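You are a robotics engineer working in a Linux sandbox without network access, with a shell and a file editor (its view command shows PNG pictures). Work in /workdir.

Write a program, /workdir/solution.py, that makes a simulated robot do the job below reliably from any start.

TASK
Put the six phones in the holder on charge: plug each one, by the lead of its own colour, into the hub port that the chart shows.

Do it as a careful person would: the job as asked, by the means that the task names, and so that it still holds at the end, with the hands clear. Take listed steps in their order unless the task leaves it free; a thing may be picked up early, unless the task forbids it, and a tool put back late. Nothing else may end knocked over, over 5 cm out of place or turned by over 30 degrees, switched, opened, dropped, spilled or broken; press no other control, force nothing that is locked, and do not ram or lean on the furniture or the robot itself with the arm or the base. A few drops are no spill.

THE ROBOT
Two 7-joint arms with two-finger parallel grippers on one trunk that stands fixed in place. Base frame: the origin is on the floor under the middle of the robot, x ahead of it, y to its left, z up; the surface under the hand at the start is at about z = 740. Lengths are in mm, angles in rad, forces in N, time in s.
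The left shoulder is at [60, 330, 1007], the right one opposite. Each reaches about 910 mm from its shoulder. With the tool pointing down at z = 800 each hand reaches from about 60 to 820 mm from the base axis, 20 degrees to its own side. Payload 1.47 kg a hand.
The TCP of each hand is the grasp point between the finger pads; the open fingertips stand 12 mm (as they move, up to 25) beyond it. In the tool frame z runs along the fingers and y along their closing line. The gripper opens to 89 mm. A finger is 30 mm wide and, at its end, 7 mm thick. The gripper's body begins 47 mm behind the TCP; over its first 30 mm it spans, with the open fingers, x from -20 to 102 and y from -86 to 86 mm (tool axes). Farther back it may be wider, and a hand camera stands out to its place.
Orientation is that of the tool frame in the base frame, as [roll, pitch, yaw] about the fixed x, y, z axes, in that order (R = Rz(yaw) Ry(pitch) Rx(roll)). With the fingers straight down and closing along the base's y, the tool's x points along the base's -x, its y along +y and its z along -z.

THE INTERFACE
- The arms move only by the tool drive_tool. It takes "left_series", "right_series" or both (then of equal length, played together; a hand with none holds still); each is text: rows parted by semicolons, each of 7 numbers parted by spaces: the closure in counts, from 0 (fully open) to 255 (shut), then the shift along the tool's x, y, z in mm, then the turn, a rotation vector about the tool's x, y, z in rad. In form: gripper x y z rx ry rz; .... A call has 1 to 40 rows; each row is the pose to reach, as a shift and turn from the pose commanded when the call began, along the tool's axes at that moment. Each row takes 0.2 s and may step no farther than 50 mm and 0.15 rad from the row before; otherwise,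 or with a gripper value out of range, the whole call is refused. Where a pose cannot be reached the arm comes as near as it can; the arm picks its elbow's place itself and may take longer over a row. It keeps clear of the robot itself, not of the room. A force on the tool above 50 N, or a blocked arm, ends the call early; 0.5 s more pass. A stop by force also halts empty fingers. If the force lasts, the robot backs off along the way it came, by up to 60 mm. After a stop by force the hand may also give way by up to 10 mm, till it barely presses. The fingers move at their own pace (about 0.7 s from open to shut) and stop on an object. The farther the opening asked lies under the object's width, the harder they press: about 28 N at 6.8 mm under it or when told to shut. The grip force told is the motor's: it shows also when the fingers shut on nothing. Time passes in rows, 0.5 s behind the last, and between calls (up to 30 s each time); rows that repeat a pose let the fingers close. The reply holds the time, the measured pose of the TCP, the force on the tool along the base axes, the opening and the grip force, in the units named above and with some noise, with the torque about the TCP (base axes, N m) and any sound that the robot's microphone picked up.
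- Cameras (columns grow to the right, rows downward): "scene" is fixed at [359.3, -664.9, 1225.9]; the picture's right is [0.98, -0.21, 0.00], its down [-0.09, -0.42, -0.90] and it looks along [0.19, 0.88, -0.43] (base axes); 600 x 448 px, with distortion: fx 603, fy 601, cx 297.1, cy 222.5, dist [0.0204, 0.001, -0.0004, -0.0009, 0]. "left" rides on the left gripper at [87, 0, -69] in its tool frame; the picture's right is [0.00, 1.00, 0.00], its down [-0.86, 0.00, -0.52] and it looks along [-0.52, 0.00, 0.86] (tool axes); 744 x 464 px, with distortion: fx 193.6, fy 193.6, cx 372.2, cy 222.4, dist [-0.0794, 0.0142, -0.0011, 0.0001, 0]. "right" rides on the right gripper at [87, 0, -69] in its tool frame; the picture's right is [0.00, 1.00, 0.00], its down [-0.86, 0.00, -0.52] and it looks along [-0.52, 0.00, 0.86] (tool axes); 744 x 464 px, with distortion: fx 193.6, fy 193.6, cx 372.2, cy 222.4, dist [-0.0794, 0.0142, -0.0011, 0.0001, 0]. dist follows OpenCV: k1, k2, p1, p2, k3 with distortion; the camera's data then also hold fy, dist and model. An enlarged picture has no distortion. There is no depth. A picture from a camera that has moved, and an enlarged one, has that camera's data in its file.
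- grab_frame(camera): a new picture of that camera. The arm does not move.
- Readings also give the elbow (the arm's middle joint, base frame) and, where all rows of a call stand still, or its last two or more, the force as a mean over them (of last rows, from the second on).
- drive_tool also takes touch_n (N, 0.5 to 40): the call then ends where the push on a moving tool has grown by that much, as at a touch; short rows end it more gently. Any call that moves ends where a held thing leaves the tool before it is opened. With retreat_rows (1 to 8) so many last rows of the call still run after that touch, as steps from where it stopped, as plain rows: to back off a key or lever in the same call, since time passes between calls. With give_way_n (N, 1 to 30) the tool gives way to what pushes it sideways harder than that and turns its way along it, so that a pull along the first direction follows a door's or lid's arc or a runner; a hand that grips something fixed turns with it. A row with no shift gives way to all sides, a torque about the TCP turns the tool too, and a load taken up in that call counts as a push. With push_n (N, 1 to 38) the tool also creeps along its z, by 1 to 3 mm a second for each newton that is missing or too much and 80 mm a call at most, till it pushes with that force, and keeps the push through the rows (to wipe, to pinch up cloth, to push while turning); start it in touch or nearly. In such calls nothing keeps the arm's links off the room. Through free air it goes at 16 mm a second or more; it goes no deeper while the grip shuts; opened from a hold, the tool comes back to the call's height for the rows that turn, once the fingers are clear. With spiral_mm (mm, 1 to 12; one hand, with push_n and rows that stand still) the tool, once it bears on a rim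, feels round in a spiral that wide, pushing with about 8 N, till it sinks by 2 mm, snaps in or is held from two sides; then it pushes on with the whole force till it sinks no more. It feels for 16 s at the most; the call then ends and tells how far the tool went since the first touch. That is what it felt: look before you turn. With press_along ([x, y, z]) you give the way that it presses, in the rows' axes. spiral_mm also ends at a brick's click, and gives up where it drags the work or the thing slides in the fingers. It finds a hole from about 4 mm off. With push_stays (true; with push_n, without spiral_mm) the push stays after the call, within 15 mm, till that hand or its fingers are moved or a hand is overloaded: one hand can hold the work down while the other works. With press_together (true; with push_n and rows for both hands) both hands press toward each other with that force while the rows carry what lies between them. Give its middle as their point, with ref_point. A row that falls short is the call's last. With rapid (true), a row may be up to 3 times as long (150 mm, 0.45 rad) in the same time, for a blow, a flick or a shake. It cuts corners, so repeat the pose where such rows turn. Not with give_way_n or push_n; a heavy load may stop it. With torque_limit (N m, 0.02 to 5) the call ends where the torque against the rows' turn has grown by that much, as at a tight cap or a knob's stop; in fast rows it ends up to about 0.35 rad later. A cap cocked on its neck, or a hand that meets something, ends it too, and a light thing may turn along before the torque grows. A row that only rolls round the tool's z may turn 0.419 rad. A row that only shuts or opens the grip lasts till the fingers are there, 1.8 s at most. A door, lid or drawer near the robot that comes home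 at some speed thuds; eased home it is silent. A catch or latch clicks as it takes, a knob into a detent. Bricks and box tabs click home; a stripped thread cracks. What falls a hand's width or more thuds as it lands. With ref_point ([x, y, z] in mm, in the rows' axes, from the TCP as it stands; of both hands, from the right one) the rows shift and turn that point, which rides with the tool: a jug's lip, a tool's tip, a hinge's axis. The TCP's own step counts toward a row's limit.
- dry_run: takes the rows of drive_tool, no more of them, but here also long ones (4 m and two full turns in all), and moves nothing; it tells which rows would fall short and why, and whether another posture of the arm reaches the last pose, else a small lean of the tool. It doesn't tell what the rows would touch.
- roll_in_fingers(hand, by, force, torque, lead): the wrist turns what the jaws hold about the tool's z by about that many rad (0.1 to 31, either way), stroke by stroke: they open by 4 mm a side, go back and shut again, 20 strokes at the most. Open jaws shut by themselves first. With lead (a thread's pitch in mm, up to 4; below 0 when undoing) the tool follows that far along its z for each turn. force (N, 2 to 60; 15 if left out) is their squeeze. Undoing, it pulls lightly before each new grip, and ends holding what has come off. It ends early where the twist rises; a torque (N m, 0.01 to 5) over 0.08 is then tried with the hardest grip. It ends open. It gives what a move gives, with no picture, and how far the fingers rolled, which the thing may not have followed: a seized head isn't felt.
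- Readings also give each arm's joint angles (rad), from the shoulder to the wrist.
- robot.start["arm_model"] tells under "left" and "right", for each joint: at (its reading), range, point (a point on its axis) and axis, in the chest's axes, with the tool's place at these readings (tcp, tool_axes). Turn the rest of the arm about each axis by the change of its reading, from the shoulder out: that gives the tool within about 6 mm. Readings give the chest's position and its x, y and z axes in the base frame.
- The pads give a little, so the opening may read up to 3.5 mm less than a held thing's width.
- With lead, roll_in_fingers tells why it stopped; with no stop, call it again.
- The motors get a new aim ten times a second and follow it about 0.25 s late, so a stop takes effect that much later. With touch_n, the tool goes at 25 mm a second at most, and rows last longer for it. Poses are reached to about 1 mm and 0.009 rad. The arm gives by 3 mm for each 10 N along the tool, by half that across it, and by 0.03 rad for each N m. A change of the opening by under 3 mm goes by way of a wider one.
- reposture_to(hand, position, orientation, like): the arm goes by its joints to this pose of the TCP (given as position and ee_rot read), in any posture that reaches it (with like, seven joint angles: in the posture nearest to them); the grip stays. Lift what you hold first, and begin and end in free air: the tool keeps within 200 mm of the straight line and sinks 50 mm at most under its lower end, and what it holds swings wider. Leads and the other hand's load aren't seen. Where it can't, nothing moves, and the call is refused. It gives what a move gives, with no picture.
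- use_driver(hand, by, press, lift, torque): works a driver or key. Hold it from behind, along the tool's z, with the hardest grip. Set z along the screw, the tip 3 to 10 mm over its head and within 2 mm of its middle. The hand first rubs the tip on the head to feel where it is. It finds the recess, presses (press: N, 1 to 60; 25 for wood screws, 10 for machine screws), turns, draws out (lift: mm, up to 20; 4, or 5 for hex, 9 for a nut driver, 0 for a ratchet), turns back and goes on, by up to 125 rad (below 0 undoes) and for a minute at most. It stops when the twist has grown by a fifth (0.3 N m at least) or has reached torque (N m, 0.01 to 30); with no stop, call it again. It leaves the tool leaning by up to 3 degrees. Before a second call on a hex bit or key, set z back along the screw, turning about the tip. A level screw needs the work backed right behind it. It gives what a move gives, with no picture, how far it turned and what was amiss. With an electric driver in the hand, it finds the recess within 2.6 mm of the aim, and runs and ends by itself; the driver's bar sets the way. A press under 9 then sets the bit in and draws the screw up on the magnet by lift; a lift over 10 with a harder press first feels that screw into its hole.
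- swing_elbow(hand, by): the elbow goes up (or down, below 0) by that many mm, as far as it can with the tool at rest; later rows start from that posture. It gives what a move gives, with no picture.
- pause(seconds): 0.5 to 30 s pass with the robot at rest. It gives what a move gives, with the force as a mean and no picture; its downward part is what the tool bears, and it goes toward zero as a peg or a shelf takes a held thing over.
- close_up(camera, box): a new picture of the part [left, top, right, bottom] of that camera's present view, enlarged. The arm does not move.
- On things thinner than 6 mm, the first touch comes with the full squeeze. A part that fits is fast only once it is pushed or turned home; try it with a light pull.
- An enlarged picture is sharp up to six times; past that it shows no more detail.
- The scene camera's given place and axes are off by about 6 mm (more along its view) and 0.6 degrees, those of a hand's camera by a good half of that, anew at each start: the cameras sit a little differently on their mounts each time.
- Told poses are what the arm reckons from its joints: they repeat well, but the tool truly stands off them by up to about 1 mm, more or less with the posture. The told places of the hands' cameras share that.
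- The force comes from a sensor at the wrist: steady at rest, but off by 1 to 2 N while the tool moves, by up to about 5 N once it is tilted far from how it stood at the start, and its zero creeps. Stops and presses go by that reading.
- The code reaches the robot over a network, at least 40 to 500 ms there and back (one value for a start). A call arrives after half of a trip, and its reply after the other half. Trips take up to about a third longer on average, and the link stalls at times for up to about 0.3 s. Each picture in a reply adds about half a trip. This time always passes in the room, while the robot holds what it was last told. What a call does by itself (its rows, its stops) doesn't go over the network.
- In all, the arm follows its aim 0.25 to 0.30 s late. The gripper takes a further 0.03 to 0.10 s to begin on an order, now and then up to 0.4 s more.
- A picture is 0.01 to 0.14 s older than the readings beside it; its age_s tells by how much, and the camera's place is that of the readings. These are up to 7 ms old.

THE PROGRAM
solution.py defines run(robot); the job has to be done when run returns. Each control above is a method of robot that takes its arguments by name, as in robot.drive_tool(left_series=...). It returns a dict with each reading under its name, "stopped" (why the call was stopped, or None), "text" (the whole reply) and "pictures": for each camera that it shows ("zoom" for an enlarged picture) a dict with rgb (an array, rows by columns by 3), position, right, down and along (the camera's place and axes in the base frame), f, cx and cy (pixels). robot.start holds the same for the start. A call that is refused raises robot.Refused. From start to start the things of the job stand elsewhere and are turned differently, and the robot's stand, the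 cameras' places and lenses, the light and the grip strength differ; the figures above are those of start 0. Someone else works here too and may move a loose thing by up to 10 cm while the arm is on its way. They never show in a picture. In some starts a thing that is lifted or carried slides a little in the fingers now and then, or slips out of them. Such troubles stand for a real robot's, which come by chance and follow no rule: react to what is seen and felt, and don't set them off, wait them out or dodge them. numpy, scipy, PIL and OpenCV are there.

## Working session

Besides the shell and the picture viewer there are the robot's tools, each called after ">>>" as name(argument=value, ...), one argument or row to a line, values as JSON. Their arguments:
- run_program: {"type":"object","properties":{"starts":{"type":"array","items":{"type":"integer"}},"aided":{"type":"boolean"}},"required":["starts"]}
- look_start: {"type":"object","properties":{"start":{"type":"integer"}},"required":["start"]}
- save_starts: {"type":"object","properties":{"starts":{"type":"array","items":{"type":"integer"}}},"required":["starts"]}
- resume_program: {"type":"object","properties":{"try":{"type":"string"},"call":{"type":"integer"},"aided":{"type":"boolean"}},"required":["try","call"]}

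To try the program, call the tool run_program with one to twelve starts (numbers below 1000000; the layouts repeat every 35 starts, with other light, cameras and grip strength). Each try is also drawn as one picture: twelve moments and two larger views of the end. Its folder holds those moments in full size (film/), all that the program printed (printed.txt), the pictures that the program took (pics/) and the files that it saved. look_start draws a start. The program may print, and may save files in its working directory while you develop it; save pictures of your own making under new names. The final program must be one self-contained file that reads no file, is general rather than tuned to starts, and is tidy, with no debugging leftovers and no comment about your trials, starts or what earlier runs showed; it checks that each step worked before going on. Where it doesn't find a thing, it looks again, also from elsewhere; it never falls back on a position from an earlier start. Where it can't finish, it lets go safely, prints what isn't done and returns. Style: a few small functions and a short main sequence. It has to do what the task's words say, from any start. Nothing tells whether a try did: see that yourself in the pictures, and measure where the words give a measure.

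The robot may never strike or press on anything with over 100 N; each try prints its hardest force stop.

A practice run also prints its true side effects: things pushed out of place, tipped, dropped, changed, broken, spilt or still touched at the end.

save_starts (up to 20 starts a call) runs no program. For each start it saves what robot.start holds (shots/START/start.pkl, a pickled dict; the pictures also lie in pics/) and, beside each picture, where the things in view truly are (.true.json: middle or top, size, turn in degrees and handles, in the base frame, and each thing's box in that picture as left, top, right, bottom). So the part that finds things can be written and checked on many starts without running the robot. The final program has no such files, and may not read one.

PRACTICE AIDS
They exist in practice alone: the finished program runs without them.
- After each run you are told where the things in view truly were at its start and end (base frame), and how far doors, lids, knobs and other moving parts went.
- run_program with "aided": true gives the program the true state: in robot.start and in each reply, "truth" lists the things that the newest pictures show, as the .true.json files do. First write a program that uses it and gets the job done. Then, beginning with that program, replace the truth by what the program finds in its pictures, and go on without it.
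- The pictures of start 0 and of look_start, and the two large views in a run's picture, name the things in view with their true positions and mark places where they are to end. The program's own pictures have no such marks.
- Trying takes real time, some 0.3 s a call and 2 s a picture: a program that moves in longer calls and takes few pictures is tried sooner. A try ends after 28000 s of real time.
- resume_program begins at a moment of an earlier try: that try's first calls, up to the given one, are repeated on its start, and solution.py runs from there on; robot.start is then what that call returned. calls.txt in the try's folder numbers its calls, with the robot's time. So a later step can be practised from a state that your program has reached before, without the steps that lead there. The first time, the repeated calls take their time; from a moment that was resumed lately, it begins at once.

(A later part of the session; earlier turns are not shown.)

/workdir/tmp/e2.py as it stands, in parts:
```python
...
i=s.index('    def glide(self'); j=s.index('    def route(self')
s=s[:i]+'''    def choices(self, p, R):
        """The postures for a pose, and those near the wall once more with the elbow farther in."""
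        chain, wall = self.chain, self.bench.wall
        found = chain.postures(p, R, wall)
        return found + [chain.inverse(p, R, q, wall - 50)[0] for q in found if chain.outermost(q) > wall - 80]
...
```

```bash
cd /workdir && cat src/d_hub.py src/e_plug.py | grep -v '#DEV$'
```

```text
# ---- Seeing the hub, the phones and the chart ------------------------------------------------------------------------

def find_hub(view):
    """Rough middle of the hub's row of ports, and how well it matches."""
    grid = sheet(np.array([560, 60, TABLE + 35]), 240, 400, 2.0)
    x, y, _ = sheet(np.zeros(3), 56, 124, 2.0).transpose(2, 0, 1)
    pattern = ((x > -40) & (x < 30) & (abs(y) < 106)).astype(np.float32)
    pattern[(abs(x) < 4) & (abs(y) < 94) & (abs(y % 34 - 17) < 7)] = -1
    return best_match(view.sample(grid, view.rgb.min(-1).astype(np.float32)), pattern, grid)


def find_socket(view, guess, kind, colour, reach):
    """The socket near a guessed place on a level face of that colour, and how well it matches."""
    half = np.array(kind.socket) / 2
    grid = sheet(guess, *(half + 1.6 + reach), 0.2)
    offsets = abs(sheet(np.zeros(3), *(half + 1.6), 0.2)[..., :2] / half)
    pattern = ((np.linalg.norm(offsets, axis=-1) if kind is ROUND else offsets.max(-1)) > 1).astype(np.float32)
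    soften = lambda image: cv2.GaussianBlur(image, (0, 0), 2.5)
    return best_match(soften(view.sample(grid, view.paint(colour))), soften(pattern), grid)


def hub_white(view, hub):
    """The colour in which a camera shows the white top of the hub."""
    pixels = view.sample(sheet(hub - 5 * X, 28, 96, 2.0), view.rgb).reshape(-1, 3).astype(float)
    return np.median(pixels[pixels.sum(1) >= np.median(pixels.sum(1))], axis=0)


def fit_ports(views, hub):
    """The camera's mount and the hub's place and turn that agree best with the ports in several views."""
    seen = []
    for view in views:
        rough, _ = hub_near(view, hub)
        for port in PORTS:
            at, score = find_socket(view, rough + port, WIDE, "white", 7)
            if score > 0.8:
                seen.append((view, port, view.project(at), np.linalg.norm(at - view.eye) / view.focal[0]))
    need(len(seen) >= 9, "the hub's ports are not to be seen")

    def misses(v):
        off = [(view.place(v[:6]).project(v[6:9] + turn(Z * v[9]) @ port) - pixel) * scale / 0.3
               for view, port, pixel, scale in seen]
        return np.r_[np.ravel(off), v[:3] / 2.5, v[3:6] / 0.005, (v[6:9] - hub) / [30, 30, 0.8], v[9]]

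    fit = least_squares(misses, np.r_[np.zeros(6), hub, 0], loss="soft_l1", x_scale="jac")
    return fit.x[:6], fit.x[6:9], fit.x[9]


def hub_near(view, hub):
    """The middle of the row of ports near a guessed place."""
    grid = sheet(hub, 24, 116, 0.5)
    x, y, _ = sheet(np.zeros(3), 8, 100, 0.5).transpose(2, 0, 1)
    pattern = 1 - ((abs(x) < 3.3) & (abs(y % 34 - 17) < 7.1)).astype(np.float32)
    return best_match(view.sample(grid, view.paint("white")), pattern, grid)


def crossing(sightings):
    """The point nearest to the lines from some eyes through some points, and how far it lies from them."""
    across = np.array([np.eye(3) - np.outer(unit(at - eye), unit(at - eye)) for eye, at in sightings])
    eyes = np.array([eye for eye, _ in sightings])
    point = np.linalg.solve(across.sum(0), np.einsum("nij,nj->i", across, eyes))
    return point, np.linalg.norm(np.einsum("nij,nj->ni", across, point - eyes), axis=1).max()


def phone_socket(view, hub, colour):
    """The socket in the top of the phone of that colour: its place at a guessed height, its kind and its score."""
    grid = sheet(hub + [160, 0, 95], 55, 290, 1.0)
    x, y, _ = abs(sheet(np.zeros(3), 10, 22, 1.0)).transpose(2, 0, 1)
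    pattern = ((x < 5.5) & ((x > 2.5) | (y > 4))).astype(np.float32)
    paint = view.sample(grid, view.paint(colour)) * view.shows(grid)
    top = grid.reshape(-1, 3)[cv2.filter2D(paint, -1, pattern - 0.7 * (x > 8)).argmax()]
    return max(((*find_socket(view, top, kind, colour, [4, 28]), kind) for kind in (FLAT, ROUND)), key=lambda s: s[1])


def find_phones(views, hub):
    """Place and kind of the socket of each phone that two views agree on."""
    phones = {}
    for colour in PAINTS:
        seen = [(view.eye, *phone_socket(view, hub, colour)) for view in views]
        seen = sorted((s for s in seen if s[2] > 0.85), key=lambda s: -s[2])
        for first, second in itertools.combinations(seen, 2):
            at, miss = crossing([first[:2], second[:2]])
            if miss < 1 and 70 < at[2] - hub[2] < 120:
                phones[colour] = at, first[3]
                break
    return phones


def chart_digits(view):
    """The six digits of the chart: the mask of each, and the pixels on the line that leads to it."""
    light = cv2.GaussianBlur(view.rgb.max(-1), (0, 0), 0.8).astype(np.float32)
    paper = cv2.morphologyEx(light, cv2.MORPH_CLOSE, np.ones((25, 25), np.uint8))
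    _, labels, stats, _ = cv2.connectedComponentsWithStats((light < 0.55 * paper).astype(np.uint8))
    digits = []
    for label, (left, top, width, height, area) in enumerate(stats):
        box = np.s_[top:top + height, left:left + width]
        if 0.5 < width / height < 0.95 and 0.3 < area / (width * height) < 0.8 and paper[box].min() > 0.6 * paper.max():
            line = sheet(np.array([left + width / 2, top - 0.5 * height]), 0.15 * height, 0.3 * height, 1, Y[:2], X[:2])
            digits.append(((labels[box] == label).astype(np.float32), line))
    digits = sorted(digits, key=lambda digit: -len(digit[0]))[:6]
    return digits if len(digits) == 6 and len(digits[5][0]) > 0.8 * len(digits[0][0]) else None


def read_chart(chart, hub_view, ports):
    """The port for each colour: the one whose printed digit matches that at the end of the colour's line."""
    digits = chart_digits(chart)
    if digits is None:
        return None
    ink = 255 - hub_view.rgb.max(-1).astype(np.float32)
    printed = [hub_view.sample(sheet(port - 23 * X, 14, 11, 0.4), ink) for port in ports]
    glyphs = [np.pad(cv2.resize(mask, (round(44 * mask.shape[1] / len(mask)), 44)), 4) for mask, _ in digits]
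    alike = np.array([[cv2.matchTemplate(p, glyph, cv2.TM_CCOEFF_NORMED).max() for p in printed] for glyph in glyphs])
    tinted = np.array([[np.percentile(pick(chart.paint(colour), line), 90) * (colour != "white") for _, line in digits]
                       for colour in PAINTS])
    port_of, digit_of = (linear_sum_assignment(-table)[1] for table in (alike, tinted))
    if np.median(alike[range(6), port_of]) < 0.65 or np.sort(tinted[range(6), digit_of])[1] < 0.4:
        return None
    return dict(zip(PAINTS, ports[port_of[digit_of]]))


# ---- Seeing plugs ----------------------------------------------------------------------------------------------------

# A plug's place is the middle of its body's front face; its axes are its way, its width and its thickness.
Plug = namedtuple("Plug", "colour kind at axes score", defaults=[0.0])
# How freely a fit may shift a plug along those axes and turn it about them.
LYING, ON_EDGE, HANGING = [5, 5, 2, 0.1, 0.08, 0.2], [5, 2, 5, 0.1, 0.2, 0.08], [10, 10, 10, 0.4, 0.2, 0.2]


def body_points(kind):
    """Points on the rounded rims of a plug's body, in its own axes."""
    angles = np.radians(np.arange(7.5, 360, 15))
    ways = np.c_[np.cos(angles), np.sin(angles)]
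    core = np.sign(ways) * (np.array([kind.width, kind.thick]) / 2 - kind.radius)
    rims = []
    for bend in np.radians([0, 30, 60, 90]):
        back, rim = BEVEL * (1 - np.sin(bend)), core + ways * (kind.radius - BEVEL * (1 - np.cos(bend)))
        rims += [np.c_[np.full(len(rim), x), rim] for x in (-back, back - kind.length)]
    return np.vstack(rims)


def outline(view, plug, count=72):
    """Evenly spread points on the body's outline in a view, in its own axes, with their outward ways."""
    points = body_points(plug.kind)
    pixels = view.project(plug.at + points @ plug.axes.T)
    hull = cv2.convexHull(pixels.astype(np.float32), returnPoints=False)[:, 0]
    hull = np.r_[hull, hull[0]]
    sides = np.diff(pixels[hull], axis=0)
    run = np.r_[0, np.cumsum(np.linalg.norm(sides, axis=1))]
    marks = (np.arange(count) + 0.5) / count * run[-1]
    way = sides[np.searchsorted(run, marks) - 1]
    normals = np.c_[way[:, 1], -way[:, 0]] / np.linalg.norm(way, axis=1, keepdims=True)
    return np.column_stack([np.interp(marks, run, column) for column in points[hull].T]), normals


def edges(view, colour, pixels, normals, reach):
    """How many pixels out along each normal the colour ends, and how plainly."""
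    steps = np.linspace(-reach, reach, 41)
    lines = pixels[:, None] + steps[:, None] * normals[:, None]
    gap = max(1.5, reach / 8) * normals[:, None]
    paint, rgb = view.paint(colour), view.rgb.astype(np.float32)
    jump = np.linalg.norm(pick(rgb, lines - 0.6 * gap) - pick(rgb, lines + 0.6 * gap), axis=-1)
    ends = np.clip(pick(paint, lines - 2 * gap) - pick(paint, lines + 2 * gap), 0, 1)
    best = (jump * ends ** 2 * (1 - 0.5 * (steps / reach) ** 2)).argmax(1)
    return steps[best], ends[np.arange(len(best)), best]


def outline_misses(view, plug, reach, between_fingers):
    """How far a shifted plug's outline lies from the edges near this one's, in units of blur, and their plainness."""
    scale = view.focal[0] / ((plug.at - view.eye) @ view.axes[:, 2])
    points, normals = outline(view, plug)
    points, normals = (part[abs(normals[:, 1]) >= 0.8 * between_fingers] for part in (points, normals))
    pixels, blur = view.project(plug.at + points @ plug.axes.T), 0.5 + 0.05 * scale
    out, plain = edges(view, plug.colour, pixels, normals, max(reach * scale, 2.0))
    misses = lambda plug: (((view.project(plug.at + points @ plug.axes.T) - pixels) * normals).sum(1) - out) / blur
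    return misses, plain, np.full(len(plain), max(1, reach * scale / 6 / blur))


def fit_plug(views, guess, slack, between_fingers=False):
    """The plug whose outline fits some views best; slack tells how freely it shifts and turns about its own axes."""
    middle, stiff, v = guess.axes[:, 0] * -guess.kind.length / 2, 1 / np.square(slack), np.zeros(6)

    def moved(v):
        spin = turn(guess.axes @ v[3:])
        return guess._replace(at=guess.at + guess.axes @ v[:3] + middle - spin @ middle, axes=spin @ guess.axes)

    for reach in (3.5, 2, 1.2, 0.8):
        misses, plain, loose = zip(*(outline_misses(view, moved(v), reach, between_fingers) for view in views))
        plain, loose = np.concatenate(plain), np.concatenate(loose)
        off = lambda v: np.concatenate([miss(moved(v)) for miss in misses])
        for _ in range(4):
            now = off(v)
            J = np.column_stack([(off(v + 1e-3 * e) - now) / 1e-3 for e in np.eye(6)])
            weight = plain / (loose ** 2 + now ** 2) / 4
            v = v - np.linalg.solve(J.T * weight @ J + np.diag(stiff), J.T * weight @ now + stiff * v)
    return moved(v)._replace(score=np.mean(np.minimum(2 * plain, 1) * np.exp(-0.5 * off(v) ** 2)))


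def likely_places(view, grid, colour, cable=False):
    """Points of a millimetre grid at which a view shows a plug or a free stretch of cable, with heading and score."""
    paint = view.sample(grid, view.paint(colour))
    clutter = 4 * np.max([view.sample(grid, view.paint(c)) > 0.5 for c in PAINTS], axis=0) if cable else paint
    mean = lambda image, mask: cv2.filter2D(image.astype(np.float32), -1, mask / mask.sum())
    x, y, _ = sheet(np.zeros(3), 28, 28, 1.0).transpose(2, 0, 1)
    headings, scores = np.radians(np.arange(0, 180, 15)), []
    for heading in headings:
        along, across = abs(x * np.cos(heading) + y * np.sin(heading)), abs(y * np.cos(heading) - x * np.sin(heading))
        body = (along < 13) & (across < (1.5 if cable else 5))
        beside = (along < 22) & (across < 13) & (across > (5 if cable else np.where(along < 18, 10, 4.5)))
        scores.append(mean(paint, body) - mean(clutter, beside))
    best = np.max(scores, axis=0) * cv2.erode(view.shows(grid).astype(np.uint8), np.ones((25, 25)))
    while best.max() > 0.33:
        row, column = np.unravel_index(best.argmax(), best.shape)
        yield grid[row, column], headings[np.argmax([score[row, column] for score in scores])], best[row, column]
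        cv2.circle(best, (int(column), int(row)), 10, 0, -1)


def middle_of(plug):
    return plug.at - plug.kind.length / 2 * plug.axes[:, 0]


def flipped(plug):
    return plug._replace(at=plug.at - plug.kind.length * plug.axes[:, 0], axes=plug.axes * [-1, -1, 1])


def level_axes(plug):
    """The plug's way on the table, the way across it, and up."""
    return frame(Z, plug.axes[:, 0])


def spans(plug):
    """How broad and how high the plug lies."""
    kind, (c, s) = plug.kind, abs(plug.axes[2, :0:-1])
    core = np.array([kind.width, kind.thick]) - 2 * kind.radius
    return core @ [[c, s], [s, c]] + 2 * kind.radius


def on_edge(plug):
    return plug.kind is not ROUND and abs(plug.axes[2, 1]) > 0.6


def footprint(plug, ahead, half_length, half_width):
    """Points in a level strip along a lying plug, about a place so far ahead of its front."""
    return sheet(plug.at + ahead * plug.axes[:, 0], half_length, half_width, 1.0, *level_axes(plug).T[:2])


def facing(view, plug):
    """The plug turned so that its lead is behind it; scored down unless its colour fills it and ends at its tip."""
    paint = lambda *strip: view.sample(footprint(*strip), view.paint(plug.colour))
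    tail = lambda plug: paint(plug, -plug.kind.length - 11, 8, 2).max(1).mean()
    best = max(plug, flipped(plug), key=tail)
    filled = paint(best, -plug.kind.length / 2, 11, 3).mean()
    beyond = paint(best, 15, 2, 4).max(1).mean()
    return best._replace(score=best.score * min(1, 0.4 + tail(best)) * min(1, 0.3 + filled) * (1 - 0.5 * beyond))


def settle(view, colour, kinds, middle, way):
    """The best fit of any of the kinds, flat or on edge, to a plug that lies about there."""
    fits = []
    for kind, roll, shift in itertools.product(kinds, (0, np.pi / 2), (-5, 0, 5)):
        if not (roll and kind is ROUND):
            raised = (view.eye - middle) / (view.eye - middle)[2] * (kind.width - kind.thick) / 2 * (roll > 0)
            at, axes = middle + raised + way * (kind.length / 2 + shift), frame(Z, way) @ turn(X * roll)
            fit = facing(view, fit_plug([view], Plug(colour, kind, at, axes), ON_EDGE if roll else LYING))
            fits.append(fit._replace(score=fit.score + 0.008 * (spans(fit)[0] - WIDE.width) - 0.05 * (roll > 0)))
    return max(fits, key=lambda plug: plug.score)


def distinct(plugs):
    """The plugs without those that lie where a better one does."""
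    kept = []
    for plug in sorted(plugs, key=lambda plug: -plug.score):
        if all(np.linalg.norm(middle_of(plug) - middle_of(other)) > 11 for other in kept):
            kept.append(plug)
    return kept


def lying_places(view, bench, colour, cable):
    """Middles, ways and scores of the likely places on the table and on what stands there."""
    grid = sheet(np.array([*bench.hub[:2] + [45, 30], TABLE + 4]), 230, 410, 1.0)
    for at, heading, score in likely_places(view, grid, colour, cable):
        middle = bench.landing(view.eye, at, 2 if cable else 4.5)
        if middle is not None and not (colour == "white" and np.all(abs(middle - bench.hub) < [45, 110, 15])):
            yield middle, turn(Z * heading)[:, 0], score


def lying_plugs(view, bench, colour, kinds):
    """The plugs of one colour that a view shows lying about, the plainest first."""
    places = itertools.islice(lying_places(view, bench, colour, False), 8)
    plugs = distinct(settle(view, colour, kinds, at, way) for at, way, _ in places)
    return [plug for plug in plugs if plug.score > 0.45]


def lying_cable(view, bench, colour):
    """Stretches of the cable of one colour that a view shows lying free on the table."""
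    return [Plug(colour, CABLE, at + CABLE.length / 2 * way, frame(Z, way), 0.8 * score)
            for at, way, score in itertools.islice(lying_places(view, bench, colour, True), 30)
            if score > 0.6 and at[2] < TABLE + 4 and at[0] > bench.hub[0] - 150]


def hanging_plug(views, colour, kind, spot, way):
    """The plug that two views from along a level way show hanging about a spot; or None."""
    left, fits = np.cross(Z, way), []
    grid = sheet(spot + 20 * Z, 125, 110, 1.0, Z, left)
    for pair in itertools.product(*(list(itertools.islice(likely_places(view, grid, colour), 3)) for view in views)):
        middle, miss = crossing([(view.eye, place[0]) for view, place in zip(views, pair)])
        if miss < 4 and np.linalg.norm(middle - spot) < 150 and len(fits) < 12:
            down = (np.cos(pair[-1][1]) * Z + np.sin(pair[-1][1]) * left) * -np.sign(np.cos(pair[-1][1]))
            for roll in np.radians([0] if kind is ROUND else [0, 45, -45, 90]):
                guess = Plug(colour, kind, middle + 14 * down, frame(turn(down * roll) @ -way, down))
                fits.append(fit_plug(views, guess, HANGING))
    return max((plug for plug in fits if plug.score > 0.4), key=lambda plug: plug.score, default=None)


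def sideways_shift(view, plug):
    """How far across the line of sight a view shows a plug from where it is taken to be, and how plainly."""
    middle = middle_of(plug)
    axes, half = frame(view.ray(middle), Z).T[:2], np.array([17, plug.kind.width / 2 + 2])
    hull = cv2.convexHull(view.project(plug.at + body_points(plug.kind) @ plug.axes.T).round().astype(np.int32))
    mask = cv2.fillConvexPoly(np.zeros(view.rgb.shape[:2], np.float32), hull, 1)
    shape = view.sample(sheet(middle, *half, 0.2, *axes), mask)
    grid = sheet(middle, *(half + [9, 2.4]), 0.2, *axes)
    at, score = best_match(view.sample(grid, view.paint(plug.colour)), shape, grid)
    return at - middle, score
```

```bash
cd /workdir && cp solution.py tmp/final_v65.py
```

```text
(no output)
```

>>> run_program(
  starts=[118,119,122,124,126,128,129,130,132,133,135,136],
)

```text
start 118: the program ran to its end; ended at 904 s after 578 calls; force stops 0; side effects: none; picture: runs/040_start118/film.png
truly, at the start (base frame, mm): red charging lead middle [543.0, 338.0, 742.0]; red wide plug middle [657.0, 376.0, 744.0], turned -80.0 degrees; red small plug middle [663.0, 340.0, 744.0], turned -80.0 degrees; blue charging lead middle [377.0, 277.0, 743.0]; blue wide plug middle [488.0, 323.0, 745.0], turned -77.0 degrees; blue small plug middle [501.0, 289.0, 745.0], turned -76.0 degrees; green charging lead middle [470.0, 222.0, 742.0]; green wide plug middle [587.0, 249.0, 744.0], turned -86.0 degrees; green small plug middle [589.0, 213.0, 744.0], turned -86.0 degrees; yellow charging lead middle [462.0, -53.0, 743.0]; yellow wide plug middle [579.0, -30.0, 744.0], turned -118.0 degrees; yellow small plug middle [562.0, -62.0, 744.0], turned -118.0 degrees; white charging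 lead middle [388.0, -153.0, 742.0]; white wide plug middle [507.0, -133.0, 744.0], turned -89.0 degrees; white small plug middle [511.0, -169.0, 745.0], turned -89.0 degrees; purple charging lead middle [542.0, -193.0, 742.0]
truly, at the end (base frame, mm): red charging lead middle [567.0, 220.0, 855.0]; red wide plug middle [494.0, 133.0, 789.0], turned -90.0 degrees; red small plug middle [654.0, 265.0, 888.0], turned -89.0 degrees; blue charging lead middle [581.0, 122.0, 907.0]; blue wide plug middle [494.0, 165.0, 788.0], turned 89.0 degrees; blue small plug middle [655.0, 191.0, 869.0], turned 90.0 degrees; green charging lead middle [593.0, 32.0, 900.0]; green wide plug middle [494.0, 63.0, 788.0], turned 89.0 degrees; green small plug middle [655.0, 117.0, 888.0], turned 90.0 degrees; yellow charging lead middle [567.0, 85.0, 844.0]; yellow wide plug middle [492.0, 97.0, 789.0], turned 90.0 degrees; yellow small plug middle [655.0, 43.0, 888.0], turned 90.0 degrees; white charging lead middle [597.0, -56.0, 855.0]; white wide plug middle [494.0, -5.0, 788.0], turned -89.0 degrees; white small plug middle [655.0, -31.0, 869.0], turned -82.0 degrees; purple charging lead middle [588.0, -45.0, 860.0]

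start 119: the program ran to its end; ended at 822 s after 531 calls; force stops 0; side effects: none; picture: runs/040_start119/film.png
truly, at the start (base frame, mm): red charging lead middle [419.0, 342.0, 742.0]; red wide plug middle [527.0, 376.0, 744.0], turned -84.0 degrees; red small plug middle [545.0, 341.0, 744.0], turned -84.0 degrees; blue charging lead middle [309.0, 379.0, 743.0]; blue wide plug middle [429.0, 382.0, 744.0], turned -97.0 degrees; blue small plug middle [427.0, 342.0, 745.0], turned -100.0 degrees; green charging lead middle [404.0, 230.0, 743.0]; green wide plug middle [474.0, 182.0, 744.0], turned -78.0 degrees; green small plug middle [481.0, 147.0, 744.0], turned -78.0 degrees; yellow charging lead middle [415.0, -53.0, 743.0]; yellow wide plug middle [477.0, 49.0, 744.0], turned -71.0 degrees; yellow small plug middle [488.0, 15.0, 744.0], turned -71.0 degrees; white charging lead middle [287.0, -187.0, 742.0]; white wide plug middle [396.0, -136.0, 744.0], turned -73.0 degrees; white small plug middle [410.0, -169.0, 745.0], turned -73.0 degrees; purple charging lead middle [439.0, -191.0, 742.0]
truly, at the end (base frame, mm): red charging lead middle [501.0, 153.0, 914.0]; red wide plug middle [394.0, 131.0, 788.0], turned 89.0 degrees; red small plug middle [554.0, 265.0, 888.0], turned 90.0 degrees; blue charging lead middle [488.0, 118.0, 897.0]; blue wide plug middle [394.0, 165.0, 788.0], turned 90.0 degrees; blue small plug middle [555.0, 192.0, 868.0], turned 89.0 degrees; green charging lead middle [509.0, 123.0, 835.0]; green wide plug middle [394.0, 63.0, 788.0], turned -91.0 degrees; green small plug middle [555.0, 117.0, 888.0], turned 91.0 degrees; yellow charging lead middle [500.0, 93.0, 836.0]; yellow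 wide plug middle [394.0, 97.0, 788.0], turned 90.0 degrees; yellow small plug middle [555.0, 43.0, 888.0], turned 90.0 degrees; white charging lead middle [490.0, -28.0, 835.0]; white wide plug middle [393.0, -5.0, 788.0], turned 90.0 degrees; white small plug middle [555.0, -31.0, 869.0], turned 70.0 degrees; purple charging lead middle [488.0, -45.0, 862.0]

start 122: the program ran to its end; ended at 970 s after 613 calls; force stops 0; side effects: none; picture: runs/040_start122/film.png
truly, at the start (base frame, mm): red charging lead middle [394.0, 352.0, 742.0]; red wide plug middle [507.0, 395.0, 744.0], turned -78.0 degrees; red small plug middle [514.0, 359.0, 744.0], turned -78.0 degrees; blue charging lead middle [432.0, 263.0, 742.0]; blue wide plug middle [551.0, 276.0, 744.0], turned -93.0 degrees; blue small plug middle [553.0, 240.0, 745.0], turned -93.0 degrees; green charging lead middle [488.0, 235.0, 744.0]; green wide plug middle [569.0, 199.0, 744.0], turned -69.0 degrees; green small plug middle [582.0, 165.0, 744.0], turned -70.0 degrees; yellow charging lead middle [489.0, -51.0, 742.0]; yellow wide plug middle [604.0, -16.0, 744.0], turned -109.0 degrees; yellow small plug middle [592.0, -50.0, 744.0], turned -109.0 degrees; white charging lead middle [351.0, -163.0, 741.0]; white wide plug middle [468.0, -137.0, 744.0], turned -86.0 degrees; white small plug middle [474.0, -173.0, 745.0], turned -86.0 degrees; purple charging lead middle [539.0, -206.0, 742.0]
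truly, at the end (base frame, mm): red charging lead middle [585.0, 159.0, 927.0]; red wide plug middle [494.0, 132.0, 789.0], turned 90.0 degrees; red small plug middle [654.0, 265.0, 888.0], turned 90.0 degrees; blue charging lead middle [584.0, 120.0, 903.0]; blue wide plug middle [494.0, 165.0, 788.0], turned 90.0 degrees; blue small plug middle [655.0, 191.0, 869.0], turned 99.0 degrees; green charging lead middle [579.0, 137.0, 835.0]; green wide plug middle [494.0, 63.0, 788.0], turned -90.0 degrees; green small plug middle [655.0, 117.0, 888.0], turned 91.0 degrees; yellow charging lead middle [563.0, 87.0, 850.0]; yellow wide plug middle [492.0, 97.0, 788.0], turned 90.0 degrees; yellow small plug middle [655.0, 43.0, 888.0], turned 90.0 degrees; white charging lead middle [612.0, -16.0, 873.0]; white wide plug middle [494.0, -5.0, 788.0], turned 91.0 degrees; white small plug middle [655.0, -31.0, 870.0], turned 83.0 degrees; purple charging lead middle [586.0, -50.0, 855.0]

start 124: the program ran to its end; ended at 871 s after 525 calls; force stops 0; side effects: none; picture: runs/040_start124/film.png
truly, at the start (base frame, mm): red charging lead middle [564.0, 353.0, 741.0]; red wide plug middle [684.0, 362.0, 744.0], turned -95.0 degrees; red small plug middle [681.0, 325.0, 744.0], turned -95.0 degrees; blue charging lead middle [455.0, 314.0, 742.0]; blue wide plug middle [571.0, 284.0, 744.0], turned -113.0 degrees; blue small plug middle [561.0, 250.0, 745.0], turned -113.0 degrees; green charging lead middle [383.0, 127.0, 740.0]; green wide plug middle [481.0, 197.0, 744.0], turned -63.0 degrees; green small plug middle [497.0, 164.0, 744.0], turned -63.0 degrees; yellow charging lead middle [507.0, -143.0, 742.0]; yellow wide plug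 middle [622.0, -110.0, 744.0], turned -83.0 degrees; yellow small plug middle [627.0, -146.0, 744.0], turned -83.0 degrees; white charging lead middle [475.0, -236.0, 742.0]; white wide plug middle [588.0, -197.0, 744.0], turned -80.0 degrees; white small plug middle [598.0, -232.0, 745.0], turned -80.0 degrees; purple charging lead middle [600.0, -219.0, 746.0]
truly, at the end (base frame, mm): red charging lead middle [655.0, 104.0, 910.0]; red wide plug middle [544.0, 81.0, 788.0], turned 90.0 degrees; red small plug middle [705.0, 215.0, 888.0], turned 90.0 degrees; blue charging lead middle [640.0, 67.0, 894.0]; blue wide plug middle [544.0, 115.0, 788.0], turned 89.0 degrees; blue small plug middle [705.0, 141.0, 869.0], turned 94.0 degrees; green charging lead middle [643.0, -17.0, 902.0]; green wide plug middle [544.0, 13.0, 788.0], turned 90.0 degrees; green small plug middle [705.0, 67.0, 888.0], turned 90.0 degrees; yellow charging lead middle [648.0, 7.0, 855.0]; yellow wide plug middle [544.0, 47.0, 788.0], turned 90.0 degrees; yellow small plug middle [705.0, -7.0, 888.0], turned 90.0 degrees; white charging lead middle [643.0, -127.0, 847.0]; white wide plug middle [544.0, -55.0, 788.0], turned 90.0 degrees; white small plug middle [704.0, -81.0, 869.0], turned 99.0 degrees; purple charging lead middle [634.0, -98.0, 861.0]

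start 126: the program ran to its end; ended at 1447 s after 897 calls; force stops 0; side effects: ch green lead a on the floor; ch green lead b on the floor; picture: runs/040_start126/film.png
truly, at the start (base frame, mm): red charging lead middle [524.0, 280.0, 743.0]; red wide plug middle [619.0, 360.0, 744.0], turned -56.0 degrees; red small plug middle [629.0, 326.0, 744.0], turned -55.0 degrees; blue charging lead middle [475.0, 252.0, 745.0]; blue wide plug middle [593.0, 274.0, 745.0], turned -88.0 degrees; blue small plug middle [597.0, 246.0, 745.0], turned -82.0 degrees; green charging lead middle [429.0, 191.0, 742.0]; green wide plug middle [540.0, 204.0, 744.0], turned -94.0 degrees; green small plug middle [554.0, 177.0, 744.0], turned -96.0 degrees; yellow charging lead middle [507.0, -104.0, 742.0]; yellow wide plug middle [626.0, -92.0, 744.0], turned -93.0 degrees; yellow small plug middle [624.0, -128.0, 744.0], turned -93.0 degrees; white charging lead middle [468.0, -199.0, 742.0]; white wide plug middle [586.0, -179.0, 744.0], turned -89.0 degrees; white small plug middle [590.0, -215.0, 745.0], turned -89.0 degrees; purple charging lead middle [467.0, -274.0, 742.0]
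truly, at the end (base frame, mm): red charging lead middle [630.0, 112.0, 930.0]; red wide plug middle [544.0, 81.0, 788.0], turned 90.0 degrees; red small plug middle [705.0, 215.0, 888.0], turned 89.0 degrees; blue charging lead middle [643.0, 67.0, 895.0]; blue wide plug middle [544.0, 115.0, 788.0], turned 90.0 degrees; blue small plug middle [705.0, 141.0, 869.0], turned 96.0 degrees; green charging lead middle [549.0, 123.0, 7.0]; green wide plug middle [416.0, 160.0, 8.0], turned -62.0 degrees; green small plug middle [735.0, 159.0, 4.0], turned 62.0 degrees; yellow charging lead middle [648.0, 7.0, 858.0]; yellow wide plug middle [544.0, 47.0, 788.0], turned 89.0 degrees; yellow small plug middle [705.0, -7.0, 888.0], turned 90.0 degrees; white charging lead middle [650.0, -81.0, 843.0]; white wide plug middle [544.0, -55.0, 788.0], turned 91.0 degrees; white small plug middle [705.0, -81.0, 869.0], turned 95.0 degrees; purple charging lead middle [668.0, -77.0, 857.0]
Not done: the green lead's plug for the hub; it lies out of sight or out of reach.
Not done: the green lead's plug for the phone; it lies out of sight or out of reach.

start 128: the program ran to its end; ended at 986 s after 503 calls; force stops 0; side effects: none; picture: runs/040_start128/film.png
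truly, at the start (base frame, mm): red charging lead middle [434.0, 397.0, 741.0]; red wide plug middle [550.0, 364.0, 744.0], turned -115.0 degrees; red small plug middle [535.0, 331.0, 744.0], turned -115.0 degrees; blue charging lead middle [508.0, 289.0, 742.0]; blue wide plug middle [624.0, 328.0, 744.0], turned -94.0 degrees; blue small plug middle [625.0, 292.0, 745.0], turned -94.0 degrees; green charging lead middle [493.0, 194.0, 742.0]; green wide plug middle [611.0, 213.0, 744.0], turned -90.0 degrees; green small plug middle [611.0, 177.0, 744.0], turned -90.0 degrees; yellow charging lead middle [486.0, -100.0, 742.0]; yellow wide plug middle [608.0, -105.0, 744.0], turned -116.0 degrees; yellow small plug middle [591.0, -137.0, 744.0], turned -116.0 degrees; white charging lead middle [393.0, -140.0, 741.0]; white wide plug middle [504.0, -187.0, 744.0], turned -122.0 degrees; white small plug middle [487.0, -220.0, 745.0], turned -122.0 degrees; purple charging lead middle [441.0, -273.0, 742.0]
truly, at the end (base frame, mm): red charging lead middle [651.0, 103.0, 914.0]; red wide plug middle [544.0, 81.0, 788.0], turned 89.0 degrees; red small plug middle [705.0, 215.0, 888.0], turned 91.0 degrees; blue charging lead middle [660.0, 80.0, 886.0]; blue wide plug middle [544.0, 115.0, 788.0], turned 90.0 degrees; blue small plug middle [705.0, 141.0, 869.0], turned 91.0 degrees; green charging lead middle [672.0, 3.0, 862.0]; green wide plug middle [544.0, 13.0, 788.0], turned 90.0 degrees; green small plug middle [705.0, 67.0, 888.0], turned 90.0 degrees; yellow charging lead middle [646.0, 7.0, 854.0]; yellow wide plug middle [544.0, 47.0, 788.0], turned 91.0 degrees; yellow small plug middle [705.0, -7.0, 888.0], turned 90.0 degrees; white charging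 lead middle [650.0, -77.0, 842.0]; white wide plug middle [544.0, -55.0, 788.0], turned 90.0 degrees; white small plug middle [705.0, -81.0, 869.0], turned 85.0 degrees; purple charging lead middle [639.0, -98.0, 855.0]

start 129: the program ran to its end; ended at 1129 s after 699 calls; force stops 0; side effects: none; picture: runs/040_start129/film.png
truly, at the start (base frame, mm): red charging lead middle [525.0, 334.0, 745.0]; red wide plug middle [628.0, 392.0, 744.0], turned -68.0 degrees; red small plug middle [641.0, 358.0, 744.0], turned -68.0 degrees; blue charging lead middle [447.0, 341.0, 742.0]; blue wide plug middle [567.0, 339.0, 744.0], turned -99.0 degrees; blue small plug middle [564.0, 303.0, 745.0], turned -99.0 degrees; green charging lead middle [506.0, 224.0, 742.0]; green wide plug middle [582.0, 171.0, 744.0], turned -90.0 degrees; green small plug middle [582.0, 135.0, 744.0], turned -90.0 degrees; yellow charging lead middle [487.0, -53.0, 742.0]; yellow wide plug middle [602.0, -14.0, 744.0], turned -105.0 degrees; yellow small plug middle [592.0, -49.0, 744.0], turned -105.0 degrees; white charging lead middle [478.0, -181.0, 742.0]; white wide plug middle [588.0, -156.0, 744.0], turned -71.0 degrees; white small plug middle [603.0, -189.0, 745.0], turned -71.0 degrees; purple charging lead middle [331.0, -259.0, 740.0]
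truly, at the end (base frame, mm): red charging lead middle [600.0, 169.0, 922.0]; red wide plug middle [494.0, 131.0, 788.0], turned 88.0 degrees; red small plug middle [655.0, 265.0, 888.0], turned 90.0 degrees; blue charging lead middle [588.0, 119.0, 899.0]; blue wide plug middle [494.0, 165.0, 788.0], turned 89.0 degrees; blue small plug middle [655.0, 191.0, 869.0], turned 88.0 degrees; green charging lead middle [591.0, 20.0, 870.0]; green wide plug middle [494.0, 63.0, 788.0], turned 90.0 degrees; green small plug middle [655.0, 117.0, 888.0], turned 90.0 degrees; yellow charging lead middle [601.0, 89.0, 834.0]; yellow wide plug middle [494.0, 97.0, 788.0], turned 91.0 degrees; yellow small plug middle [655.0, 44.0, 888.0], turned 88.0 degrees; white charging lead middle [601.0, -32.0, 844.0]; white wide plug middle [494.0, -5.0, 788.0], turned 90.0 degrees; white small plug middle [655.0, -31.0, 869.0], turned 90.0 degrees; purple charging lead middle [588.0, -50.0, 858.0]

start 130: the program ran to its end; ended at 1218 s after 619 calls; force stops 0; side effects: none; picture: runs/040_start130/film.png
truly, at the start (base frame, mm): red charging lead middle [514.0, 334.0, 742.0]; red wide plug middle [616.0, 398.0, 744.0], turned -66.0 degrees; red small plug middle [630.0, 365.0, 744.0], turned -66.0 degrees; blue charging lead middle [441.0, 243.0, 742.0]; blue wide plug middle [556.0, 278.0, 744.0], turned -82.0 degrees; blue small plug middle [564.0, 242.0, 745.0], turned -82.0 degrees; green charging lead middle [378.0, 213.0, 743.0]; green wide plug middle [489.0, 254.0, 744.0], turned -82.0 degrees; green small plug middle [499.0, 219.0, 744.0], turned -78.0 degrees; yellow charging lead middle [451.0, -84.0, 742.0]; yellow wide plug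 middle [569.0, -63.0, 744.0], turned -88.0 degrees; yellow small plug middle [570.0, -99.0, 744.0], turned -88.0 degrees; white charging lead middle [509.0, -229.0, 742.0]; white wide plug middle [612.0, -168.0, 744.0], turned -68.0 degrees; white small plug middle [629.0, -200.0, 745.0], turned -68.0 degrees; purple charging lead middle [355.0, -196.0, 742.0]
truly, at the end (base frame, mm): red charging lead middle [593.0, 155.0, 922.0]; red wide plug middle [494.0, 131.0, 788.0], turned 89.0 degrees; red small plug middle [655.0, 265.0, 888.0], turned 90.0 degrees; blue charging lead middle [582.0, 121.0, 906.0]; blue wide plug middle [494.0, 165.0, 788.0], turned 90.0 degrees; blue small plug middle [655.0, 191.0, 868.0], turned 92.0 degrees; green charging lead middle [612.0, 35.0, 876.0]; green wide plug middle [494.0, 64.0, 788.0], turned 90.0 degrees; green small plug middle [655.0, 117.0, 888.0], turned 89.0 degrees; yellow charging lead middle [598.0, 57.0, 857.0]; yellow wide plug middle [494.0, 97.0, 788.0], turned 90.0 degrees; yellow small plug middle [655.0, 43.0, 888.0], turned 90.0 degrees; white charging lead middle [587.0, -81.0, 848.0]; white wide plug middle [494.0, -5.0, 788.0], turned 90.0 degrees; white small plug middle [654.0, -31.0, 869.0], turned 91.0 degrees; purple charging lead middle [586.0, -53.0, 856.0]

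start 132: the program ran to its end; ended at 2860 s after 1482 calls; force stops 2, the hardest at 56 N; side effects: none; picture: runs/040_start132/film.png
truly, at the start (base frame, mm): red charging lead middle [496.0, 431.0, 741.0]; red wide plug middle [615.0, 415.0, 744.0], turned -107.0 degrees; red small plug middle [604.0, 381.0, 744.0], turned -107.0 degrees; blue charging lead middle [456.0, 270.0, 742.0]; blue wide plug middle [562.0, 327.0, 744.0], turned -70.0 degrees; blue small plug middle [577.0, 295.0, 745.0], turned -70.0 degrees; green charging lead middle [560.0, 242.0, 746.0]; green wide plug middle [621.0, 189.0, 744.0], turned -94.0 degrees; green small plug middle [618.0, 153.0, 744.0], turned -94.0 degrees; yellow charging lead middle [533.0, -69.0, 742.0]; yellow wide plug middle [621.0, 6.0, 744.0], turned -100.0 degrees; yellow small plug middle [615.0, -29.0, 744.0], turned -100.0 degrees; white charging lead middle [520.0, -76.0, 744.0]; white wide plug middle [636.0, -112.0, 744.0], turned -127.0 degrees; white small plug middle [617.0, -143.0, 745.0], turned -127.0 degrees; purple charging lead middle [417.0, -272.0, 741.0]
truly, at the end (base frame, mm): red charging lead middle [641.0, 155.0, 922.0]; red wide plug middle [543.0, 131.0, 788.0], turned 90.0 degrees; red small plug middle [704.0, 265.0, 888.0], turned 90.0 degrees; blue charging lead middle [632.0, 119.0, 904.0]; blue wide plug middle [544.0, 165.0, 788.0], turned 89.0 degrees; blue small plug middle [705.0, 191.0, 868.0], turned 90.0 degrees; green charging lead middle [662.0, 55.0, 884.0]; green wide plug middle [544.0, 63.0, 788.0], turned -91.0 degrees; green small plug middle [705.0, 117.0, 888.0], turned -90.0 degrees; yellow charging lead middle [447.0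, 120.0, 758.0]; yellow wide plug middle [424.0, 65.0, 744.0], turned 27.0 degrees; yellow small plug middle [450.0, 132.0, 748.0], turned -110.0 degrees; white charging lead middle [645.0, -9.0, 845.0]; white wide plug middle [544.0, -5.0, 788.0], turned 90.0 degrees; white small plug middle [705.0, -31.0, 869.0], turned 82.0 degrees; purple charging lead middle [630.0, -54.0, 864.0]
Not done: the yellow lead's plug for the hub; it does not lie where it seemed to.
Not done: the yellow lead's plug for the phone; it does not lie where it seemed to.

start 133: the program ran to its end; ended at 6367 s after 3138 calls; force stops 0; side effects: none; picture: runs/040_start133/film.png
truly, at the start (base frame, mm): red charging lead middle [625.0, 324.0, 742.0]; red wide plug middle [743.0, 343.0, 744.0], turned -90.0 degrees; red small plug middle [743.0, 307.0, 744.0], turned -90.0 degrees; blue charging lead middle [431.0, 213.0, 742.0]; blue wide plug middle [534.0, 276.0, 744.0], turned -67.0 degrees; blue small plug middle [551.0, 245.0, 745.0], turned -67.0 degrees; green charging lead middle [545.0, 185.0, 746.0]; green wide plug middle [616.0, 139.0, 745.0], turned -76.0 degrees; green small plug middle [625.0, 104.0, 744.0], turned -76.0 degrees; yellow charging lead middle [430.0, -121.0, 742.0]; yellow wide plug middle [550.0, -122.0, 744.0], turned -99.0 degrees; yellow small plug middle [543.0, -158.0, 744.0], turned -99.0 degrees; white charging lead middle [574.0, -158.0, 742.0]; white wide plug middle [643.0, -73.0, 744.0], turned -100.0 degrees; white small plug middle [640.0, -109.0, 745.0], turned -101.0 degrees; purple charging lead middle [481.0, -264.0, 742.0]
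truly, at the end (base frame, mm): red charging lead middle [659.0, 103.0, 908.0]; red wide plug middle [544.0, 81.0, 788.0], turned 90.0 degrees; red small plug middle [705.0, 215.0, 888.0], turned 87.0 degrees; blue charging lead middle [640.0, 64.0, 886.0]; blue wide plug middle [544.0, 115.0, 788.0], turned 90.0 degrees; blue small plug middle [705.0, 141.0, 869.0], turned 88.0 degrees; green charging lead middle [431.0, 111.0, 744.0]; green wide plug middle [479.0, 267.0, 744.0], turned 35.0 degrees; green small plug middle [445.0, -65.0, 748.0], turned -164.0 degrees; yellow charging lead middle [677.0, 25.0, 891.0]; yellow wide plug middle [544.0, 47.0, 788.0], turned 91.0 degrees; yellow small plug middle [706.0, -8.0, 888.0], turned 90.0 degrees; white charging lead middle [644.0, -62.0, 847.0]; white wide plug middle [544.0, -55.0, 788.0], turned 90.0 degrees; white small plug middle [705.0, -81.0, 869.0], turned 93.0 degrees; purple charging lead middle [632.0, -109.0, 868.0]
Not done: the green lead's plug for the hub; its plug does not go in.
Not done: the green lead's plug for the phone; its plug does not go in.

start 135: the program ran to its end; ended at 817 s after 525 calls; force stops 0; side effects: none; picture: runs/040_start135/film.png
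truly, at the start (base frame, mm): red charging lead middle [454.0, 464.0, 741.0]; red wide plug middle [573.0, 469.0, 742.0], turned -92.0 degrees; red small plug middle [570.0, 434.0, 744.0], turned -95.0 degrees; blue charging lead middle [466.0, 393.0, 742.0]; blue wide plug middle [583.0, 367.0, 744.0], turned -110.0 degrees; blue small plug middle [575.0, 331.0, 745.0], turned -112.0 degrees; green charging lead middle [497.0, 265.0, 742.0]; green wide plug middle [614.0, 280.0, 744.0], turned -85.0 degrees; green small plug middle [617.0, 244.0, 744.0], turned -85.0 degrees; yellow charging lead middle [504.0, -33.0, 742.0]; yellow wide plug middle [620.0, -3.0, 744.0], turned -84.0 degrees; yellow small plug middle [623.0, -39.0, 744.0], turned -84.0 degrees; white charging lead middle [463.0, -147.0, 743.0]; white wide plug middle [562.0, -78.0, 744.0], turned -64.0 degrees; white small plug middle [579.0, -110.0, 746.0], turned -62.0 degrees; purple charging lead middle [621.0, -129.0, 742.0]
truly, at the end (base frame, mm): red charging lead middle [659.0, 207.0, 901.0]; red wide plug middle [544.0, 181.0, 788.0], turned 89.0 degrees; red small plug middle [704.0, 315.0, 888.0], turned 90.0 degrees; blue charging lead middle [646.0, 172.0, 899.0]; blue wide plug middle [544.0, 215.0, 788.0], turned 90.0 degrees; blue small plug middle [704.0, 241.0, 869.0], turned 92.0 degrees; green charging lead middle [642.0, 79.0, 887.0]; green wide plug middle [544.0, 114.0, 788.0], turned 89.0 degrees; green small plug middle [705.0, 167.0, 888.0], turned 89.0 degrees; yellow charging lead middle [647.0, 106.0, 851.0]; yellow wide plug middle [544.0, 147.0, 788.0], turned 90.0 degrees; yellow small plug middle [705.0, 93.0, 888.0], turned 90.0 degrees; white charging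 lead middle [637.0, 53.0, 879.0]; white wide plug middle [543.0, 45.0, 788.0], turned 90.0 degrees; white small plug middle [705.0, 19.0, 869.0], turned 92.0 degrees; purple charging lead middle [627.0, 2.0, 873.0]

start 136: the program ran to its end; ended at 1240 s after 736 calls; force stops 0; side effects: none; picture: runs/040_start136/film.png
truly, at the start (base frame, mm): red charging lead middle [477.0, 377.0, 741.0]; red wide plug middle [596.0, 365.0, 744.0], turned -105.0 degrees; red small plug middle [587.0, 330.0, 744.0], turned -104.0 degrees; blue charging lead middle [509.0, 246.0, 743.0]; blue wide plug middle [625.0, 276.0, 744.0], turned -90.0 degrees; blue small plug middle [633.0, 238.0, 745.0], turned -84.0 degrees; green charging lead middle [442.0, 241.0, 744.0]; green wide plug middle [556.0, 210.0, 745.0], turned -119.0 degrees; green small plug middle [545.0, 177.0, 744.0], turned -113.0 degrees; yellow charging lead middle [534.0, -142.0, 743.0]; yellow wide plug middle [633.0, -74.0, 744.0], turned -63.0 degrees; yellow small plug middle [648.0, -107.0, 744.0], turned -65.0 degrees; white charging lead middle [522.0, -215.0, 743.0]; white wide plug middle [639.0, -220.0, 744.0], turned -100.0 degrees; white small plug middle [640.0, -257.0, 745.0], turned -102.0 degrees; purple charging lead middle [601.0, -294.0, 742.0]
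truly, at the end (base frame, mm): red charging lead middle [643.0, 105.0, 921.0]; red wide plug middle [544.0, 81.0, 788.0], turned 90.0 degrees; red small plug middle [704.0, 215.0, 888.0], turned 90.0 degrees; blue charging lead middle [633.0, 70.0, 903.0]; blue wide plug middle [543.0, 115.0, 788.0], turned 90.0 degrees; blue small plug middle [705.0, 141.0, 869.0], turned 96.0 degrees; green charging lead middle [646.0, -18.0, 890.0]; green wide plug middle [544.0, 13.0, 788.0], turned 89.0 degrees; green small plug middle [705.0, 67.0, 888.0], turned 88.0 degrees; yellow charging lead middle [639.0, -37.0, 854.0]; yellow wide plug middle [544.0, 47.0, 788.0], turned 90.0 degrees; yellow small plug middle [705.0, -7.0, 888.0], turned 89.0 degrees; white charging lead middle [630.0, -133.0, 849.0]; white wide plug middle [544.0, -55.0, 788.0], turned -90.0 degrees; white small plug middle [705.0, -81.0, 870.0], turned -156.0 degrees; purple charging lead middle [611.0, -51.0, 928.0]
```

```bash
cd /workdir; head -c 700 runs/040_start126/calls.txt; echo; ls runs/040_start126/pics | wc -l; ls runs/040_start126/pics | head -5; for s in 105 107 110 113; do grep -o "t=[0-9.]* rt=[0-9]*" runs/036_start$s/log.txt | tail -1; done; grep -n -i "stop\|thud" runs/040_start132/calls.txt | cut -c1-200 | head -5; python3 - <<'E'
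import cv2,numpy as np
ims=[cv2.imread(f'runs/040_start{s}/film.png') for s in (126,132,133)]
print([i.shape for i in ims])
E
```

```text
1 2.5 s reposture_to
2 4.8 s reposture_to
3 6.0 s reposture_to
4 8.6 s reposture_to
5 10.4 s reposture_to
6 11.6 s reposture_to
7 11.7 s close_up
8 14.1 s reposture_to
9 14.3 s close_up
10 17.1 s reposture_to
11 19.1 s reposture_to
12 20.4 s reposture_to
13 20.6 s close_up
14 22.9 s reposture_to
15 24.8 s reposture_to
16 26.7 s reposture_to
17 28.6 s reposture_to
18 28.7 s close_up
19 31.4 s reposture_to
20 32.9 s reposture_to
21 33.0 s close_up
22 36.4 s reposture_to
23 37.9 s reposture_to
24 39.7 s reposture_to
25 41.3 s reposture_to
26 43.0 s reposture_to
27 45.2 s reposture_to
28 46.6 s reposture_to
29 46.7 s close_up
30 49.0 s reposture_to
31 49.1 s close_up
32 51.3 s reposture_to
33 53
414
000_left.json
000_left.png
000_right.json
000_right.png
000_scene.json
t=1543.2 rt=3000
t=1196.2 rt=2297
t=1188.6 rt=2357
t=932.8 rt=1854
[(1000, 1280, 3), (1000, 1280, 3), (1000, 1280, 3)]
```

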